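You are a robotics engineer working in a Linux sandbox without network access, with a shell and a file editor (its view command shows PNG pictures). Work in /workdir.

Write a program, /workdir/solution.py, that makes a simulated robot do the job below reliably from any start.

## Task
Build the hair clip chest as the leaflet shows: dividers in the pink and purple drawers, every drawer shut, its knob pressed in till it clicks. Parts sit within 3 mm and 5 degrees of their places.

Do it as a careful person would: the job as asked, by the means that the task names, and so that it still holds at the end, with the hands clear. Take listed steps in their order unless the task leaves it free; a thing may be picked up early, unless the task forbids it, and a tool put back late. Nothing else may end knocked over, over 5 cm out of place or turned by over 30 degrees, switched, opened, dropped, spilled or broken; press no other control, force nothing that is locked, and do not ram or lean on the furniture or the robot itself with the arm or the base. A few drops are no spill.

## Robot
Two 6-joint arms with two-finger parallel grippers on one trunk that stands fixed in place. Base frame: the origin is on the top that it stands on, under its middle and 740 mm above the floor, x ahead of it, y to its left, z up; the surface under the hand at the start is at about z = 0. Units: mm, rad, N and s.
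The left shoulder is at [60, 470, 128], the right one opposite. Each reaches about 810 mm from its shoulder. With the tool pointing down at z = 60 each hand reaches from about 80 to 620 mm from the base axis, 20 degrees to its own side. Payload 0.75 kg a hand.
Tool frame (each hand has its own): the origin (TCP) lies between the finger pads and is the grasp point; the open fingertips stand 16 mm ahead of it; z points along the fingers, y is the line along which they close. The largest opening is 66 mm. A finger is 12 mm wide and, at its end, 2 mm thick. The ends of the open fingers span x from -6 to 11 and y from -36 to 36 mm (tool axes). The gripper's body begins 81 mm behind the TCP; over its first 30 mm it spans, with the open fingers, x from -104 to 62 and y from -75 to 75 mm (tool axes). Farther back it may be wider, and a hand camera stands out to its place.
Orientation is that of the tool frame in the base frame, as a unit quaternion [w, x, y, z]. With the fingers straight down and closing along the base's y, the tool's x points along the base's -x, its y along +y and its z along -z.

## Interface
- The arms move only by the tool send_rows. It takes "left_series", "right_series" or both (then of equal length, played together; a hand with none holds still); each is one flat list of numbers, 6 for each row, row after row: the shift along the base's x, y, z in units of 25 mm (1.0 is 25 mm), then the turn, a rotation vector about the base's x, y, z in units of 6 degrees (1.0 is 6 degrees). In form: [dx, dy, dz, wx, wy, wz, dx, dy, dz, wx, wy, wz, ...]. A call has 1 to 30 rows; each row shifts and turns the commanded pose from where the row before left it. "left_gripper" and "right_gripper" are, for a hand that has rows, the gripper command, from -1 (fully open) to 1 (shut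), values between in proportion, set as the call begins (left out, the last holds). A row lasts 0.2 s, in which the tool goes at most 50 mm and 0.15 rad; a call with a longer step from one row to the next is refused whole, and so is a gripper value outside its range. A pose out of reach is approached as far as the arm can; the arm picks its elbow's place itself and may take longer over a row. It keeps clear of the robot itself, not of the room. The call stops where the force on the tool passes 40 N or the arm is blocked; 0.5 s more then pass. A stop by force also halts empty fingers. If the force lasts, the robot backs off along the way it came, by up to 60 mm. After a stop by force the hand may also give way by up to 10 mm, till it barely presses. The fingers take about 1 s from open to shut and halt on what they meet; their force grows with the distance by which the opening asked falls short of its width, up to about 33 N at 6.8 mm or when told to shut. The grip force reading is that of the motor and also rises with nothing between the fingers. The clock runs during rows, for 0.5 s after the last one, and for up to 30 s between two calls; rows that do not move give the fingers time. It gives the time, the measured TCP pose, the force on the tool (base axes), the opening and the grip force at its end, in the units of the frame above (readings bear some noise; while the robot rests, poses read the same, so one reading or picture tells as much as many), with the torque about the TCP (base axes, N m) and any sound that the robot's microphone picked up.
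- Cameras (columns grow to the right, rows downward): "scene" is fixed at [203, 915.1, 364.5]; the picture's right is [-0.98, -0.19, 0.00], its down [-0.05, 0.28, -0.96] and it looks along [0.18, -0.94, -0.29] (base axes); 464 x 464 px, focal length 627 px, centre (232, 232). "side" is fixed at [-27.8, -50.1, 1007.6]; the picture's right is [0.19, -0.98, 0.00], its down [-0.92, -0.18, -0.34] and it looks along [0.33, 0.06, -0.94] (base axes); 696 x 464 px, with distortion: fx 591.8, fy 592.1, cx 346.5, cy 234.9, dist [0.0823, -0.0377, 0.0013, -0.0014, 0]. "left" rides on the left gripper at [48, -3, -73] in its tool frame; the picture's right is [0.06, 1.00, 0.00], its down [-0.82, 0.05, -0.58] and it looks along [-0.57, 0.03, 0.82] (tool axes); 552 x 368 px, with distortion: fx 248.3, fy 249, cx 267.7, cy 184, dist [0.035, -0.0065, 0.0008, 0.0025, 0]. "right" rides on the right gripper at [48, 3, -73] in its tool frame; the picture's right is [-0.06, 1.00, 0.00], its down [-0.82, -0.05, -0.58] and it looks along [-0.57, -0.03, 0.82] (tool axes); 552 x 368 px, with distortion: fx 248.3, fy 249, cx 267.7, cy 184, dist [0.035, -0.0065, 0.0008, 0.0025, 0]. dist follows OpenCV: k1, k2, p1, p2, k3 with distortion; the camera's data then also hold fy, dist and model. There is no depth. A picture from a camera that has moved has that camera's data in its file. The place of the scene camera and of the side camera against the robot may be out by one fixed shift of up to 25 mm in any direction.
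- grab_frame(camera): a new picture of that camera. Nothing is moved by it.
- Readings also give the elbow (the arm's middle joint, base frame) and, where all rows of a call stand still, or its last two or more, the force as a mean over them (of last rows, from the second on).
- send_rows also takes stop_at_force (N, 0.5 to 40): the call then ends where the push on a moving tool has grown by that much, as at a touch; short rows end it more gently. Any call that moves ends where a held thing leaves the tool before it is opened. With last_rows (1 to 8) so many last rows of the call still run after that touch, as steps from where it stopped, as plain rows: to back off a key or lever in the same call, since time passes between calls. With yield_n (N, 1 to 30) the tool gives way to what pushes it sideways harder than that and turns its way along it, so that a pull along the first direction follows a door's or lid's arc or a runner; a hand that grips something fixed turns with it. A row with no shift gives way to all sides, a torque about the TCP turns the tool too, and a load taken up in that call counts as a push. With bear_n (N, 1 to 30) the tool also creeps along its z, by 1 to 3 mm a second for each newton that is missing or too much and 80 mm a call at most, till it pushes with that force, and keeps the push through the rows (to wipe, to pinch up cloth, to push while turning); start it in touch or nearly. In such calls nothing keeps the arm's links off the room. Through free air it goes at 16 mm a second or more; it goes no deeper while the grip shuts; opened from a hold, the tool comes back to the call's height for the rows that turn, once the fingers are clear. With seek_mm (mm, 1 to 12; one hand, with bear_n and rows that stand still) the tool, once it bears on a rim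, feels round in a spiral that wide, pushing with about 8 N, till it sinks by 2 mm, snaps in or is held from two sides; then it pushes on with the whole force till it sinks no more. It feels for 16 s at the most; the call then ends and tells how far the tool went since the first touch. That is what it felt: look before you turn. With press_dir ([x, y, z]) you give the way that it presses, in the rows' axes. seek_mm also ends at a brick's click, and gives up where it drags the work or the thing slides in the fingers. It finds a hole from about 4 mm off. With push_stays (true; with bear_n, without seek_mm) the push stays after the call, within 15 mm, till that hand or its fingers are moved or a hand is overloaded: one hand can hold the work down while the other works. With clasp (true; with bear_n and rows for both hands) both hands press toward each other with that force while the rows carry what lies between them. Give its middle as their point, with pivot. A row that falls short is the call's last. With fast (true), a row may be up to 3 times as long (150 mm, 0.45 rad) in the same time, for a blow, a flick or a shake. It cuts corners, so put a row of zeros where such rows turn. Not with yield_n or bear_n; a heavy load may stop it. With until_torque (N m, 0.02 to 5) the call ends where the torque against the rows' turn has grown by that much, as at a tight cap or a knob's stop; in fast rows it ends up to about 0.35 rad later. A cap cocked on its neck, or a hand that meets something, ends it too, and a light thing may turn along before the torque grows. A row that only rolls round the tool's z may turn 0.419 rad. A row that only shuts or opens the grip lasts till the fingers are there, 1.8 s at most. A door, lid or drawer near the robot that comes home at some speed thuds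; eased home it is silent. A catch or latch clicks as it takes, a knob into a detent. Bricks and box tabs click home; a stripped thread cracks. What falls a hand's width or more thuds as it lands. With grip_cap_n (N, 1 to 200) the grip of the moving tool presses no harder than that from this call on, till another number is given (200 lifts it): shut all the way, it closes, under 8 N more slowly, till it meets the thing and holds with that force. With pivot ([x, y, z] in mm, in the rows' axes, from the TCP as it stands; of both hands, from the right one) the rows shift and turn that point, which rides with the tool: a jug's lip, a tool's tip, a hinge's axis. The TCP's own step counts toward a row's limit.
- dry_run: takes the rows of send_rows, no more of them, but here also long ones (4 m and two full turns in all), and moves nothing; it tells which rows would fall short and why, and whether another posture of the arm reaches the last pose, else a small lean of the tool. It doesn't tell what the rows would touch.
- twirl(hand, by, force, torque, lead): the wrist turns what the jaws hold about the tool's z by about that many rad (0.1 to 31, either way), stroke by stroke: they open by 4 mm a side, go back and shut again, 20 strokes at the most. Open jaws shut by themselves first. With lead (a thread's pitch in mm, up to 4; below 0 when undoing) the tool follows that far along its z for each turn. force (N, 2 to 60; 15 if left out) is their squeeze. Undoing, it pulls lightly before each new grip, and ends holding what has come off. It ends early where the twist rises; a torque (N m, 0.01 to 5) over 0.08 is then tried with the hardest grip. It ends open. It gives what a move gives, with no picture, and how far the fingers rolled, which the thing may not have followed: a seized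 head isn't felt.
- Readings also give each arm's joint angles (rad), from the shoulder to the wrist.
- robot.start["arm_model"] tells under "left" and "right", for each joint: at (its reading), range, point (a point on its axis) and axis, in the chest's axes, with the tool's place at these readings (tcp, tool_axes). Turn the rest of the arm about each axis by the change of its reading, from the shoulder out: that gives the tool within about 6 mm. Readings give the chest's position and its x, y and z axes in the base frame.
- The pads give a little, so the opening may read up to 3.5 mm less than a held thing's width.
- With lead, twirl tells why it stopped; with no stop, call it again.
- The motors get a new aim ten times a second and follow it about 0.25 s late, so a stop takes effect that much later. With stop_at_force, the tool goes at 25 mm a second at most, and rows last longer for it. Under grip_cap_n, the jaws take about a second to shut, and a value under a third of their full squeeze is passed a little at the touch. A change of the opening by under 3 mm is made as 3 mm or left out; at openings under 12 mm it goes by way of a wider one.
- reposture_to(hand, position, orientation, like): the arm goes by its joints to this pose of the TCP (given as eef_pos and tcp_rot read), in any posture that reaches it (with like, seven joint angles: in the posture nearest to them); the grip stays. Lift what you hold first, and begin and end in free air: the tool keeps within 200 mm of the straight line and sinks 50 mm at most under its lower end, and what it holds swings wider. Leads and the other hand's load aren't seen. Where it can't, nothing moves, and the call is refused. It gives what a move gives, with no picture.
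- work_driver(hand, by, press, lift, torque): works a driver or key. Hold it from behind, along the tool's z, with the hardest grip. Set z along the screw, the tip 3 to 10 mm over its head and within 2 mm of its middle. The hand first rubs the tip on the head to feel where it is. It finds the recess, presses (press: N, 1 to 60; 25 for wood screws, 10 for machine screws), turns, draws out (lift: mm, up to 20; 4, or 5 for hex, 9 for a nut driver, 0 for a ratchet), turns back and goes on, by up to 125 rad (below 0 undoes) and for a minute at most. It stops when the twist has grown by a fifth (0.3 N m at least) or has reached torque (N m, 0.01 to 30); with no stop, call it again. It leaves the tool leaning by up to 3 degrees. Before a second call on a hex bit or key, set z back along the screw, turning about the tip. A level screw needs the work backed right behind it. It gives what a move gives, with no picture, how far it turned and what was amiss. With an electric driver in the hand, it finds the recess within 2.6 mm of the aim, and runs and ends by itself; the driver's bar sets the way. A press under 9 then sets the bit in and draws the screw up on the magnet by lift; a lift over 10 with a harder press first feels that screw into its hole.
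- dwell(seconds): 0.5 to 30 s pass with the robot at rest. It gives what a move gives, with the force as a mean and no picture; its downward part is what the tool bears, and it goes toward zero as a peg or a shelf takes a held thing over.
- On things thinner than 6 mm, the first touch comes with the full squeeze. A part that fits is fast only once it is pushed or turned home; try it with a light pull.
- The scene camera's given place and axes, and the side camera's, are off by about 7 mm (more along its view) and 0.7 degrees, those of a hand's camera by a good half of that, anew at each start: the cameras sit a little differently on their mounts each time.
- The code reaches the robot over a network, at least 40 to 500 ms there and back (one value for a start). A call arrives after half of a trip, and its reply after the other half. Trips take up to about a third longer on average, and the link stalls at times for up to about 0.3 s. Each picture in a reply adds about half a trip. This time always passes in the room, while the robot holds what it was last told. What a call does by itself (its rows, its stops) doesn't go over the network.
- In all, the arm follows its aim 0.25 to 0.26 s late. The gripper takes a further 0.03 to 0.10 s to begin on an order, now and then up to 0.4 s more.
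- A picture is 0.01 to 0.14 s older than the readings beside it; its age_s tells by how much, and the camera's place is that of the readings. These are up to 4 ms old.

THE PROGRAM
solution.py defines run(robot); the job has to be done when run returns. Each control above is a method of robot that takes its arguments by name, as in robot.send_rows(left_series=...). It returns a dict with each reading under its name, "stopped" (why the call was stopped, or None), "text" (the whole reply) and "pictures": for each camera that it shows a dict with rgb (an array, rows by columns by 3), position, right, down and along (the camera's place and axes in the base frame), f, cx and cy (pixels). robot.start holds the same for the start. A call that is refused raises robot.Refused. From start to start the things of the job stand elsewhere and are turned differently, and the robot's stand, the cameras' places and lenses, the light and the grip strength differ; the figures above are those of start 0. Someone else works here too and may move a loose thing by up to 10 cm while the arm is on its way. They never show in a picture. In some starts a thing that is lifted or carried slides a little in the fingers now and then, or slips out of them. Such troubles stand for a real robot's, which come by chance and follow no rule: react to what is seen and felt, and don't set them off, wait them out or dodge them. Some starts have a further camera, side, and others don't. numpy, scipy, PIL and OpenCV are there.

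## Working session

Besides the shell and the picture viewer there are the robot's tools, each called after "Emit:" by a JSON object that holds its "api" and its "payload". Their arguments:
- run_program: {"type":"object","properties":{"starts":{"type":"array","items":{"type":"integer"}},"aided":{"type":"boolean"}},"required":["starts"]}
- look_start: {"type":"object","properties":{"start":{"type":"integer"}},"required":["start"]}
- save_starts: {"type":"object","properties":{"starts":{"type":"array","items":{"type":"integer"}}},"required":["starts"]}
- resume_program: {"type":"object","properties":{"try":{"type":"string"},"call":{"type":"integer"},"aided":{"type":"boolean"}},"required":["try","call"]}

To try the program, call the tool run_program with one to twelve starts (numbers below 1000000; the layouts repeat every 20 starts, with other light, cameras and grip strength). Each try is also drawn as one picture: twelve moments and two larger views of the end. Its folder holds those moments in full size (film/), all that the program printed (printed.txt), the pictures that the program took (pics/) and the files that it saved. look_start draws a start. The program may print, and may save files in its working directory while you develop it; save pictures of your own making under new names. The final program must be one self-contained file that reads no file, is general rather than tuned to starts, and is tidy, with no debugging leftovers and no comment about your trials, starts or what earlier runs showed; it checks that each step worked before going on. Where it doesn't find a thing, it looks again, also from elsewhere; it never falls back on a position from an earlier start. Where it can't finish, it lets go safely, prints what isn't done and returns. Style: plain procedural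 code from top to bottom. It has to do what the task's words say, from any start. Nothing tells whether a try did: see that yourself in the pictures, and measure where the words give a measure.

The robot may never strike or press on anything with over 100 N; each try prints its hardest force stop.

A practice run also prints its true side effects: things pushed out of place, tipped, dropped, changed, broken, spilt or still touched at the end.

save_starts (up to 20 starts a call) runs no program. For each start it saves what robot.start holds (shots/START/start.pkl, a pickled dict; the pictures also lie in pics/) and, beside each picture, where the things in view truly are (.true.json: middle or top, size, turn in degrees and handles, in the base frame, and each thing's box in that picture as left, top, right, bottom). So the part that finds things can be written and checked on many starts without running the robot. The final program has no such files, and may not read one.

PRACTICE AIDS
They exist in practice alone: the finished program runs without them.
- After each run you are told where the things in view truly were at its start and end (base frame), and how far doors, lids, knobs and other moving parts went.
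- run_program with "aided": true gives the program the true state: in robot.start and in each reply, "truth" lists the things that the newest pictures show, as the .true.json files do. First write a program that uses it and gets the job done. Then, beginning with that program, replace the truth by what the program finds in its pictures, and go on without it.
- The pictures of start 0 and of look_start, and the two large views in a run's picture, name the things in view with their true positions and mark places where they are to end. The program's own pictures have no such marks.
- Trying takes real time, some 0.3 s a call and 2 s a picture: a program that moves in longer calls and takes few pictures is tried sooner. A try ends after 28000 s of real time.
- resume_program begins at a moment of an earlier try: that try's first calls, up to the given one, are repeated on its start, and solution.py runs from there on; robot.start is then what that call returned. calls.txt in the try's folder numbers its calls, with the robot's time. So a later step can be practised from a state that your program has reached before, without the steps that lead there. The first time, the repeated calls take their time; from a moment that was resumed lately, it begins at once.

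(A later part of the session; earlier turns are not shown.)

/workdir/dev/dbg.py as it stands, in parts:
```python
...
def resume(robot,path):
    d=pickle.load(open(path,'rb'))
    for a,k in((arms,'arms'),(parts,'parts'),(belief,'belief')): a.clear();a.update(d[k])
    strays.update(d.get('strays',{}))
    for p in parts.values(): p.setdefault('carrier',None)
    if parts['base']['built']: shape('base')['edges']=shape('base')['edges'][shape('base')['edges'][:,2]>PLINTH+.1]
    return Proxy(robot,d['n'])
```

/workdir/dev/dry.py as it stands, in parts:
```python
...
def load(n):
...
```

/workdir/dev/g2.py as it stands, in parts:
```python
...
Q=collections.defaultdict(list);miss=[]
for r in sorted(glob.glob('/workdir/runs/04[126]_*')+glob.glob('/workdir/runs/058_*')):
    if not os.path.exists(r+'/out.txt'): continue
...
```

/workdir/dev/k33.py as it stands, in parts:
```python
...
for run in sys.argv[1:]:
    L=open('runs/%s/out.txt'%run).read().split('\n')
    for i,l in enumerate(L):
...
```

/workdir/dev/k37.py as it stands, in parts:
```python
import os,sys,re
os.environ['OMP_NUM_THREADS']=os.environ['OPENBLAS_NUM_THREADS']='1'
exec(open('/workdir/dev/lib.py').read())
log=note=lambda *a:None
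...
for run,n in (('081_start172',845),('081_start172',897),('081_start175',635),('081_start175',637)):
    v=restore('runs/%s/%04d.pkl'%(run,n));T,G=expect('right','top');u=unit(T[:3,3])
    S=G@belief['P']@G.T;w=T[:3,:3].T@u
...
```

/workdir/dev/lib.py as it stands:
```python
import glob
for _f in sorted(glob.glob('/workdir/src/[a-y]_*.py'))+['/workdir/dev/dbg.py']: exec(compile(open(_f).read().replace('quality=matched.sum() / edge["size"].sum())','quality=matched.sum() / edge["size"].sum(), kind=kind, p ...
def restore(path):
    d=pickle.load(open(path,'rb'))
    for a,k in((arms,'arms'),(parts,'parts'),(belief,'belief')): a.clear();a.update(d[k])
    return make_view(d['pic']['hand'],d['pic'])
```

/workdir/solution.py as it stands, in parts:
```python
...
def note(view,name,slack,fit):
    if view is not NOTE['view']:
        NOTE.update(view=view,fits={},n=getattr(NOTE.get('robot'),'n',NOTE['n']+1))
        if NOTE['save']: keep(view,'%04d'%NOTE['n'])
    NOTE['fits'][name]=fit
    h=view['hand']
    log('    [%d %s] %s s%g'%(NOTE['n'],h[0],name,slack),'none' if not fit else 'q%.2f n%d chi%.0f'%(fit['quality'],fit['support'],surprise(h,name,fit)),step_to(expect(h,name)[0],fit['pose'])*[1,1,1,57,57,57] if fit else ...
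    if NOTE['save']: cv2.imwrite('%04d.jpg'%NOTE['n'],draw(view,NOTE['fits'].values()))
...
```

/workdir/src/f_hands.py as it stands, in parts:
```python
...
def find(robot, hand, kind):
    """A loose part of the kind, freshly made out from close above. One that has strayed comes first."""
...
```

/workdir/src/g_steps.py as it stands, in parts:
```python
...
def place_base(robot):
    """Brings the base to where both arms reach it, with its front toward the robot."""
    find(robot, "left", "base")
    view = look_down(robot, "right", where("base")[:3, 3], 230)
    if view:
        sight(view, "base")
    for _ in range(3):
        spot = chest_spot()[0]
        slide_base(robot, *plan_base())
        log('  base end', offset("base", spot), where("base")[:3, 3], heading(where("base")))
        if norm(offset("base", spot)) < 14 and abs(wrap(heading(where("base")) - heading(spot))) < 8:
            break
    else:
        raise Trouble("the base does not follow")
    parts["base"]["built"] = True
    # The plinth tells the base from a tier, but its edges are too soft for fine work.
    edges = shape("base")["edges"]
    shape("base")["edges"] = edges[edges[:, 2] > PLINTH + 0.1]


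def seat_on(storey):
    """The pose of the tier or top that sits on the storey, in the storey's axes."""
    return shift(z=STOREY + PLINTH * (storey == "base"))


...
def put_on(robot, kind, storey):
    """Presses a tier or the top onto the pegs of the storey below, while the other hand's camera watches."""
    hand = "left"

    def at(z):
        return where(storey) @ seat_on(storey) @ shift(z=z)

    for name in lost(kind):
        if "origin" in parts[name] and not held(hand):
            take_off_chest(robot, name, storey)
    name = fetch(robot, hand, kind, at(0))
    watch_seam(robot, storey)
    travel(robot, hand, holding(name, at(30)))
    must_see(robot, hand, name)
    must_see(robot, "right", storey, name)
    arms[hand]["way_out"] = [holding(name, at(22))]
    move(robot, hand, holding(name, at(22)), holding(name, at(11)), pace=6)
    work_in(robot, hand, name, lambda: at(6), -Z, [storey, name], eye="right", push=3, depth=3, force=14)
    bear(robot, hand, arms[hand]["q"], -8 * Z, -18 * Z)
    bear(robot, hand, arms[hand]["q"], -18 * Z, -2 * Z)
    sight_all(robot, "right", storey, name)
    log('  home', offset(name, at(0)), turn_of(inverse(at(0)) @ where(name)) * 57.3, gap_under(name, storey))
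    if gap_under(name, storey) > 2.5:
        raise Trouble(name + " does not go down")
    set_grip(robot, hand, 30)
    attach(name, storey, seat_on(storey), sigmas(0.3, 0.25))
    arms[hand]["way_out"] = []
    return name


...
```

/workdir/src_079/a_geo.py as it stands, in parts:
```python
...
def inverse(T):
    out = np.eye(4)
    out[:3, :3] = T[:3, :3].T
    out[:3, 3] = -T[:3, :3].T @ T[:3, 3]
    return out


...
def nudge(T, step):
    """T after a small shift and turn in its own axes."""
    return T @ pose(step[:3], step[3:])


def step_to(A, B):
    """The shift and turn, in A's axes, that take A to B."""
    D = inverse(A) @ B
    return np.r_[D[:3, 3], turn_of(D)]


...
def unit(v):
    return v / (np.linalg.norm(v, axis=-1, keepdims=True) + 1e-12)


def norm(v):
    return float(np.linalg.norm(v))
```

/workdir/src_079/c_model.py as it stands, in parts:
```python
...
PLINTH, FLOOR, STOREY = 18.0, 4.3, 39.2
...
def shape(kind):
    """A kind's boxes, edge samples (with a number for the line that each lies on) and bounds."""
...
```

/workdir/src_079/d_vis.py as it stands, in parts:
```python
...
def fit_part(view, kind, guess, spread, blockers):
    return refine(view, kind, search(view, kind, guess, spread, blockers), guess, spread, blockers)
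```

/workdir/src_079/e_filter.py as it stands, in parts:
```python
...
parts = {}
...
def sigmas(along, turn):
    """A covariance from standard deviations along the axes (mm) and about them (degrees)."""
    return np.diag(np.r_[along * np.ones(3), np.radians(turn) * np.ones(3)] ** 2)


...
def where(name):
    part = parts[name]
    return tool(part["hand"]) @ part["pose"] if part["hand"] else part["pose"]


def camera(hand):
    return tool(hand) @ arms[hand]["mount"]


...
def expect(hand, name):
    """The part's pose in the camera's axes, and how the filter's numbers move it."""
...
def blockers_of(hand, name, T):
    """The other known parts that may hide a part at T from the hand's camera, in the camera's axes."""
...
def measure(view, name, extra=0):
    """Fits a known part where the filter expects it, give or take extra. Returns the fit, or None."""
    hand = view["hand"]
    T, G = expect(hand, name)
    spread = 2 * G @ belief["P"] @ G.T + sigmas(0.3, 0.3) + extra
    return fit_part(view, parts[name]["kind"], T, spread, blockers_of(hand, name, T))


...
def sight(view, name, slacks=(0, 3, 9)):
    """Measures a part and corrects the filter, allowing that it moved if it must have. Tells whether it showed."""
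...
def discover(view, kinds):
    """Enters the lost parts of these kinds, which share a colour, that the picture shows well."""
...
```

View /workdir/v/a.jpg

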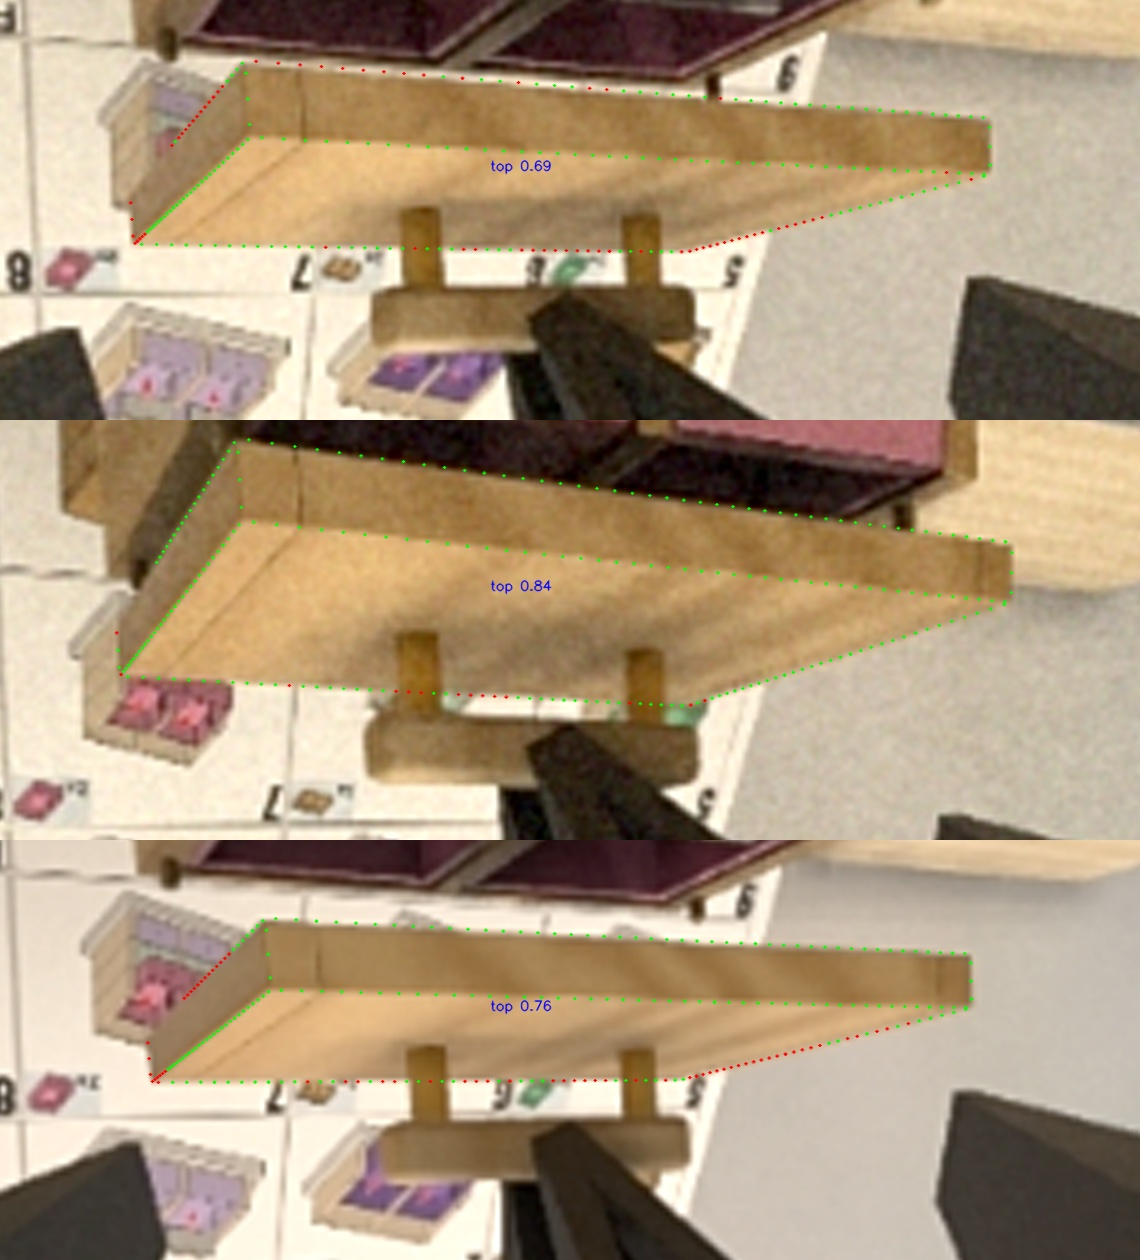

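```bash
cd /workdir && cat > dev/k38.py <<'EOF'
import os,sys,re
os.environ['OMP_NUM_THREADS']=os.environ['OPENBLAS_NUM_THREADS']='1'
exec(open('/workdir/dev/lib.py').read())
log=note=lambda *a:None
E0=shape('top')['edges'].copy()
up=(E0[:,5]==0)&(E0[:,8]==0)
def variant(k): shape('top')['edges']=np.r_[E0,np.repeat(E0[up],k-1,0)]
runs=sorted(glob.glob('runs/064_*')+glob.glob('runs/058_*')+glob.glob('runs/081_*'))[int(sys.argv[1])::2]
R=[]
for run in runs:
    if not os.path.exists(run+'/out.txt'): continue
    s=open(run+'/out.txt').read()
    if 'pick miss top' not in s: continue
    k=[m.start() for m in re.finditer('pick miss top',s)];s=s[k[2] if '081' in run else k[-1]:]
    ns=list(dict.fromkeys(re.findall(r'\[(\d+) r\] top',s[:s.find('put_on top')] if 'put_on top' in s else s[:3000])))
    for tag,n in (('30',ns[0]),('11',ns[1]),('home',ns[-1])):
        if not os.path.exists('%s/%04d.pkl'%(run,int(n))) or (tag=='home' and 'put_on top' not in s): continue
        v=restore('%s/%04d.pkl'%(run,int(n)));sight(v,'tier 2');T,G=expect('right','top');u=unit(T[:3,3])
        seat=inverse(camera('right'))@where('tier 2')@seat_on('tier 2')
        for w in (1,4,8):
            variant(w);rng=np.random.default_rng(1)
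            for i in range(6):
                g=nudge(T,rng.standard_normal(6)*np.r_[2,2,2,.007,.007,.007]*(i>0))
                f=fit_part(v,'top',g,sigmas(2.8,.7),blockers_of('right','top',T))
                R.append((run,tag,w,f['quality'],step_to(seat if tag=='home' else T,f['pose'])*[1,1,1,57,57,57]))
pickle.dump(R,open('/tmp/r%s.pk'%sys.argv[1],'wb'))
EOF
cat > dev/k39.py <<'EOF'
import pickle,numpy as np
np.set_printoptions(precision=2,suppress=True,linewidth=200)
R=pickle.load(open('/tmp/r0.pk','rb'))+pickle.load(open('/tmp/r1.pk','rb'))
W=list(dict.fromkeys(r[2] for r in R))
for tag in ('30','11','home'):
    for w in W:
        A=np.array([r[4] for r in R if r[1]==tag and r[2]==w and not (tag=='11' and r[0][-12:] in('081_start172','081_start175'))]);q=np.array([r[3] for r in R if r[1]==tag and r[2]==w])
        d=np.linalg.norm(A[:,:2],axis=1)
        print(tag,w,len(A),'q%.2f min%.2f'%(q.mean(),q.min()),'median',np.median(A,0),'sd',A.std(0),'>4mm: %.2f'%(d>4).mean())
for run in ('runs/081_start172','runs/081_start175'):
  for tag in ('30','11'):
    for w in W: print(run,tag,w,np.array([r[4][1] for r in R if r[:3]==(run,tag,w)]))
EOF
(timeout 280 python3 dev/k38.py 0 &) ; timeout 280 python3 dev/k38.py 1; sleep 12; python3 dev/k39.py
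```

```text
30 1 132 q0.73 min0.60 median [-0.95  3.33 -0.86 -0.    0.02  0.14] sd [0.99 3.18 0.86 0.64 0.27 0.47] >4mm: 0.48
30 4 132 q0.73 min0.56 median [-1.49  1.76 -0.48 -0.09  0.12  0.84] sd [1.33 1.84 0.86 0.6  0.25 0.66] >4mm: 0.30
30 8 132 q0.75 min0.59 median [-2.01  2.45 -0.62 -0.03  0.1   1.17] sd [1.4  1.84 0.81 0.48 0.27 0.72] >4mm: 0.37
11 1 120 q0.82 min0.75 median [ 0.17 -0.04 -0.33  0.08  0.03  0.12] sd [0.48 1.02 0.53 0.43 0.11 0.21] >4mm: 0.02
11 4 120 q0.81 min0.74 median [ 0.39 -0.35 -0.21  0.04  0.01  0.03] sd [0.57 0.56 0.46 0.42 0.13 0.28] >4mm: 0.00
11 8 120 q0.79 min0.71 median [ 0.1  -0.11 -0.32  0.07  0.11  0.29] sd [0.98 1.11 0.58 0.42 0.22 0.61] >4mm: 0.00
home 1 126 q0.75 min0.65 median [-1.26  0.65 -0.96  0.07 -0.01  0.31] sd [0.44 1.19 8.27 0.21 0.16 0.27] >4mm: 0.04
home 4 126 q0.76 min0.65 median [-1.12  0.35 -0.89  0.07 -0.03  0.22] sd [0.93 1.09 8.38 0.2  0.27 0.51] >4mm: 0.02
home 8 126 q0.76 min0.66 median [-2.62  1.88 -1.32  0.12  0.27  1.04] sd [1.04 1.16 8.36 0.28 0.31 0.6 ] >4mm: 0.21
runs/081_start172 30 1 [8.92 9.05 9.29 7.2  7.95 7.1 ]
runs/081_start172 30 4 [1.31 1.4  1.34 1.37 1.35 1.27]
runs/081_start172 30 8 [1.29 1.34 1.3  1.34 1.32 1.28]
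runs/081_start172 11 1 [-5.15 -4.93 -5.02 -5.3  -5.78 -5.57]
runs/081_start172 11 4 [-7.02 -7.01 -7.   -6.99 -7.03 -7.02]
runs/081_start172 11 8 [-7.13 -7.11 -7.14 -7.13 -7.14 -7.14]
runs/081_start175 30 1 [1.46 3.72 9.86 3.98 1.41 3.74]
runs/081_start175 30 4 [2.07 2.06 2.28 1.58 3.48 1.67]
runs/081_start175 30 8 [2.76 2.8  2.8  5.19 2.76 2.67]
runs/081_start175 11 1 [-1.15 -1.03 -1.1  -0.84 -1.16 -1.21]
runs/081_start175 11 4 [-1.82 -0.1  -1.81 -0.11 -0.13 -1.85]
runs/081_start175 11 8 [-2.01 -2.   -2.02 -2.01 -2.   -2.04]
```

```bash
cd /workdir && sed -i 's/^up=.*/up=(E0[:,5]==0)\&(E0[:,8]==0)\&(E0[:,1]<0)/' dev/k38.py && ( (timeout 280 python3 dev/k38.py 0 &) ; timeout 280 python3 dev/k38.py 1; sleep 12; python3 dev/k39.py; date)
```

```text
30 1 132 q0.73 min0.60 median [-0.95  3.33 -0.86 -0.    0.02  0.14] sd [0.99 3.18 0.86 0.64 0.27 0.47] >4mm: 0.48
30 4 132 q0.74 min0.63 median [-0.79  0.91 -0.39 -0.15  0.07  0.43] sd [1.12 1.72 0.82 0.62 0.22 0.56] >4mm: 0.15
30 8 132 q0.77 min0.65 median [-0.74  0.86 -0.36 -0.12  0.07  0.4 ] sd [1.04 1.63 0.82 0.58 0.22 0.55] >4mm: 0.12
11 1 120 q0.82 min0.75 median [ 0.17 -0.04 -0.33  0.08  0.03  0.12] sd [0.48 1.02 0.53 0.43 0.11 0.21] >4mm: 0.02
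11 4 120 q0.82 min0.74 median [ 0.26 -0.4  -0.21  0.03  0.03  0.03] sd [0.45 0.46 0.44 0.42 0.1  0.21] >4mm: 0.00
11 8 120 q0.82 min0.76 median [ 0.28 -0.47 -0.18  0.03  0.02 -0.05] sd [0.44 0.45 0.44 0.42 0.11 0.24] >4mm: 0.00
home 1 126 q0.75 min0.65 median [-1.26  0.65 -0.96  0.07 -0.01  0.31] sd [0.44 1.19 8.27 0.21 0.16 0.27] >4mm: 0.04
home 4 126 q0.78 min0.69 median [-1.11  0.13 -0.89  0.04 -0.05  0.21] sd [0.35 0.64 8.38 0.19 0.17 0.32] >4mm: 0.00
home 8 126 q0.80 min0.72 median [-1.07  0.09 -0.88  0.04 -0.07  0.19] sd [0.36 0.65 8.38 0.19 0.18 0.34] >4mm: 0.00
runs/081_start172 30 1 [8.92 9.05 9.29 7.2  7.95 7.1 ]
runs/081_start172 30 4 [2.4  2.62 1.29 2.54 1.3  0.98]
runs/081_start172 30 8 [1.21 1.36 2.32 1.5  1.3  1.03]
runs/081_start172 11 1 [-5.15 -4.93 -5.02 -5.3  -5.78 -5.57]
runs/081_start172 11 4 [-6.85 -6.79 -6.84 -6.76 -6.83 -6.88]
runs/081_start172 11 8 [-6.95 -6.91 -6.94 -6.87 -6.93 -6.98]
runs/081_start175 30 1 [1.46 3.72 9.86 3.98 1.41 3.74]
runs/081_start175 30 4 [1.76 1.39 3.35 3.91 1.21 0.78]
runs/081_start175 30 8 [3.31 3.72 1.06 3.84 1.2  0.7 ]
runs/081_start175 11 1 [-1.15 -1.03 -1.1  -0.84 -1.16 -1.21]
runs/081_start175 11 4 [-1.07 -0.44 -1.48 -0.33 -1.46 -1.09]
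runs/081_start175 11 8 [-0.49 -1.53 -0.46 -0.26 -0.41 -0.54]
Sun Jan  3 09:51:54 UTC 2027
```

```bash
cd /workdir && python3 - <<'EOF'
def sub(path, old, new):
    s=open(path).read(); assert s.count(old)==1,(path,old,s.count(old)); open(path,'w').write(s.replace(old,new))
sub('src/g_steps.py','''    # The plinth tells the base from a tier, but its edges are too soft for fine work.
    edges = shape("base")["edges"]
    shape("base")["edges"] = edges[edges[:, 2] > PLINTH + 0.1]
''','''    sharpen_shapes()
''')
open('src/c_model.py','a').write('''

def sharpen_shapes():
    """Readies the shapes for fine work, once the base need no longer be told from the other wooden parts.

    The plinth's edges are too soft for that. The top's front corners are short, but tell best how far away it is.
    """
    base, top = shape("base")["edges"], shape("top")["edges"]
    corners = (top[:, 5] == 0) & (top[:, 8] == 0) & (top[:, 1] < 0)
    shape("base")["edges"] = base[base[:, 2] > PLINTH + 0.1]
    shape("top")["edges"] = np.repeat(top, np.where(corners, 6, 1), axis=0)
''')
s=open('dev/dbg.py').read().replace("shape('base')['edges']=shape('base')['edges'][shape('base')['edges'][:,2]>PLINTH+.1]","sharpen_shapes()");open('dev/dbg.py','w').write(s)
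import glob,re,numpy as np
Z=[]
for f in glob.glob('runs/0[4-8]*/out.txt'):
    s=open(f).read()
    for m in re.finditer(r'borne \[([^\]]*)\]((?:(?!borne).)*?)  home [^\n]*\n(== \d+ put_on|TROUBLE)',s,re.S): Z.append((float(m.group(1).split()[2]),m.group(3)[0]))
print('ok',np.sort([z for z,k in Z if k=='='])[::-1][:25],len(Z));print('bad',np.sort([z for z,k in Z if k!='=']))
EOF
cat > dev/k40.py <<'EOF'
import os,sys,re
os.environ['OMP_NUM_THREADS']=os.environ['OPENBLAS_NUM_THREADS']='1'
exec(open('/workdir/dev/lib.py').read())
log=note=lambda *a:None
E0=shape('top')['edges'].copy();sharpen_shapes();E1=shape('top')['edges']
R={}
for run in sorted(glob.glob('runs/064_*')+glob.glob('runs/058_*')):
    if not os.path.exists(run+'/out.txt'): continue
    s=open(run+'/out.txt').read()
    if 'put_on top' not in s: continue
    s=s[s.find('== 25 '):]
    L=list(dict.fromkeys(re.findall(r'\[(\d+) (l)\] top',s)))[-4:]+list(dict.fromkeys(re.findall(r'\[(\d+) (r)\] top',s[s.find('== 27 '):])))[:1]
    for i,(n,h) in enumerate(L):
        if not os.path.exists('%s/%04d.pkl'%(run,int(n))): continue
        out=[]
        for E in (E0,E1):
            v=restore('%s/%04d.pkl'%(run,int(n)));shape('top')['edges']=E
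            if i==0:
                parts['top']['lost']=True;discover(v,['top'])
                if parts['top']['lost']: print('not found',run,E is E1)
            out.append(measure(v,'top'))
        R.setdefault(i,[]).append((out[0]['quality'],out[1]['quality'],norm(out[0]['pose'][:3,3]-out[1]['pose'][:3,3])))
for i in R: A=np.array(R[i]);print(i,len(A),A.mean(0),A.min(0),A.max(0))
EOF
timeout 400 python3 dev/k40.py
```

```text
ok [-5.7  -5.7  -5.79 -5.87 -5.87 -5.89 -5.9  -5.96 -5.99 -6.   -6.02 -6.05
 -6.05 -6.08 -6.08 -6.09 -6.09 -6.1  -6.11 -6.12 -6.16 -6.16 -6.16 -6.17
 -6.19] 181
bad [-6.4  -5.24 -3.63 -3.33 -3.24 -3.23 -3.17 -3.06]
0 18 [0.97 0.97 0.  ] [0.95 0.95 0.  ] [0.98 0.98 0.  ]
1 18 [0.98 0.98 0.  ] [0.94 0.94 0.  ] [0.99 0.99 0.  ]
2 18 [0.98 0.98 0.  ] [0.96 0.96 0.  ] [0.99 0.99 0.  ]
3 18 [0.96 0.96 0.  ] [0.87 0.87 0.  ] [0.99 0.99 0.  ]
4 18 [0.89 0.89 0.  ] [0.83 0.83 0.  ] [0.94 0.94 0.  ]
```

```bash
cd /workdir && sed -i 's/eye="right", push=3, depth=3, force=14)/eye="right", push=3, depth=4.3, force=14)/' src/g_steps.py && grep -c "depth=4.3" src/g_steps.py && python3 dev/final.py && python3 -m pyflakes solution.py 2>/dev/null; grep -c "log(\|note(" solution.py; awk 'length>125' solution.py | wc -l; cp solution.py final_082.py; rm -rf src_082; cp -r src src_082; python3 - <<'EOF'
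import re,cv2,numpy as np
s=open('/workdir/runs/081_start175/out.txt').read()
ns=[int(n) for n in re.findall(r'\[(\d+) l\] (?:divider \d|tier \d|top) s-1',s)];ns=list(dict.fromkeys(ns));print(ns)
ims=[cv2.putText(cv2.resize(cv2.imread('/workdir/runs/081_start175/%04d.jpg'%n),(414,276)),str(n),(5,20),0,.7,(0,0,255),2) for n in ns[-9:]]
ims+=[ims[0]*0]*(-len(ims)%3)
cv2.imwrite('/workdir/v/a.jpg',np.vstack([np.hstack(ims[i:i+3]) for i in range(0,len(ims),3)]))
EOF
```

```text
1
unused top ['run']
2227 lines; longest 125
2
0
[13, 15, 99, 130, 161, 323, 481, 516, 548]
```

View /workdir/v/a.jpg

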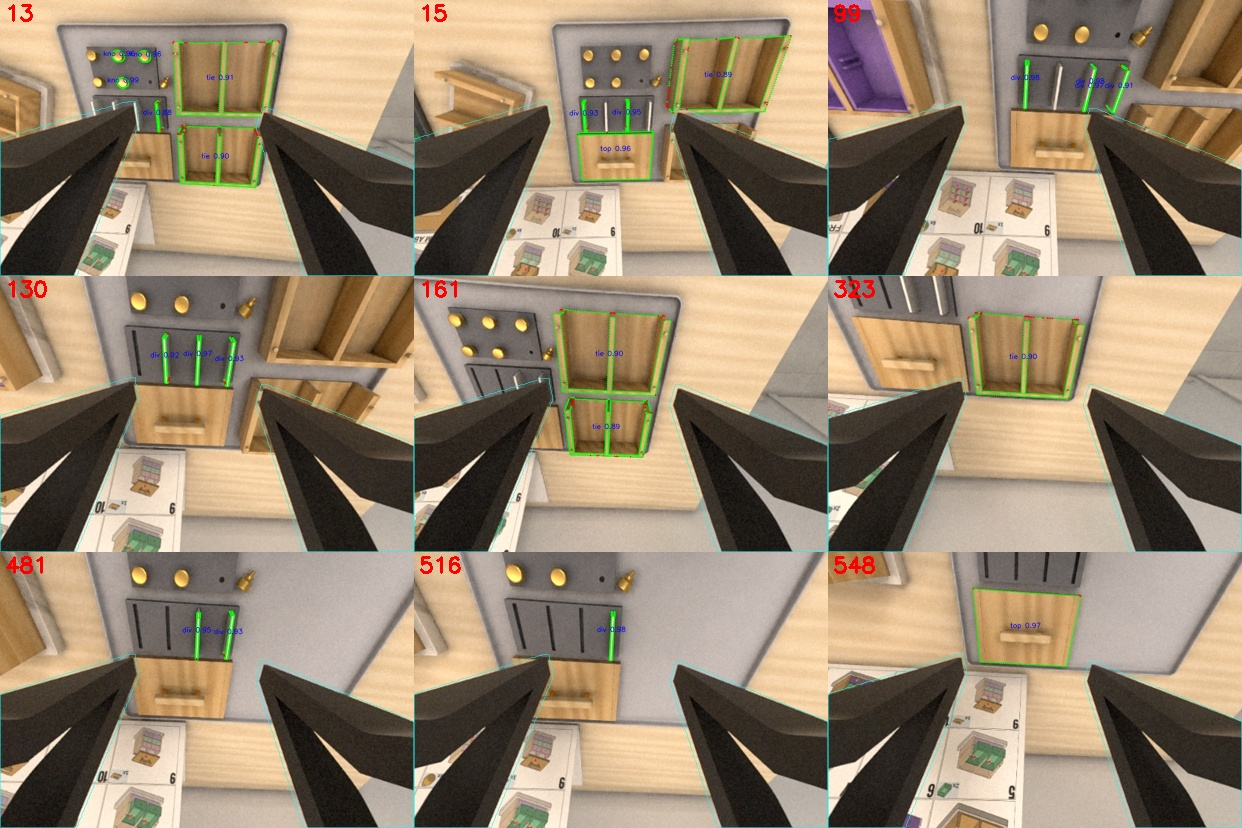

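```bash
cd /workdir && grep -n "log(\|note(" solution.py; cmp solution.py final_082.py
```

```text
544:    L = np.log(blur(rgb, 1.0) + 6)
635:    light = np.log(blur(view["rgb"].max(2), 2.0) + 30)
```

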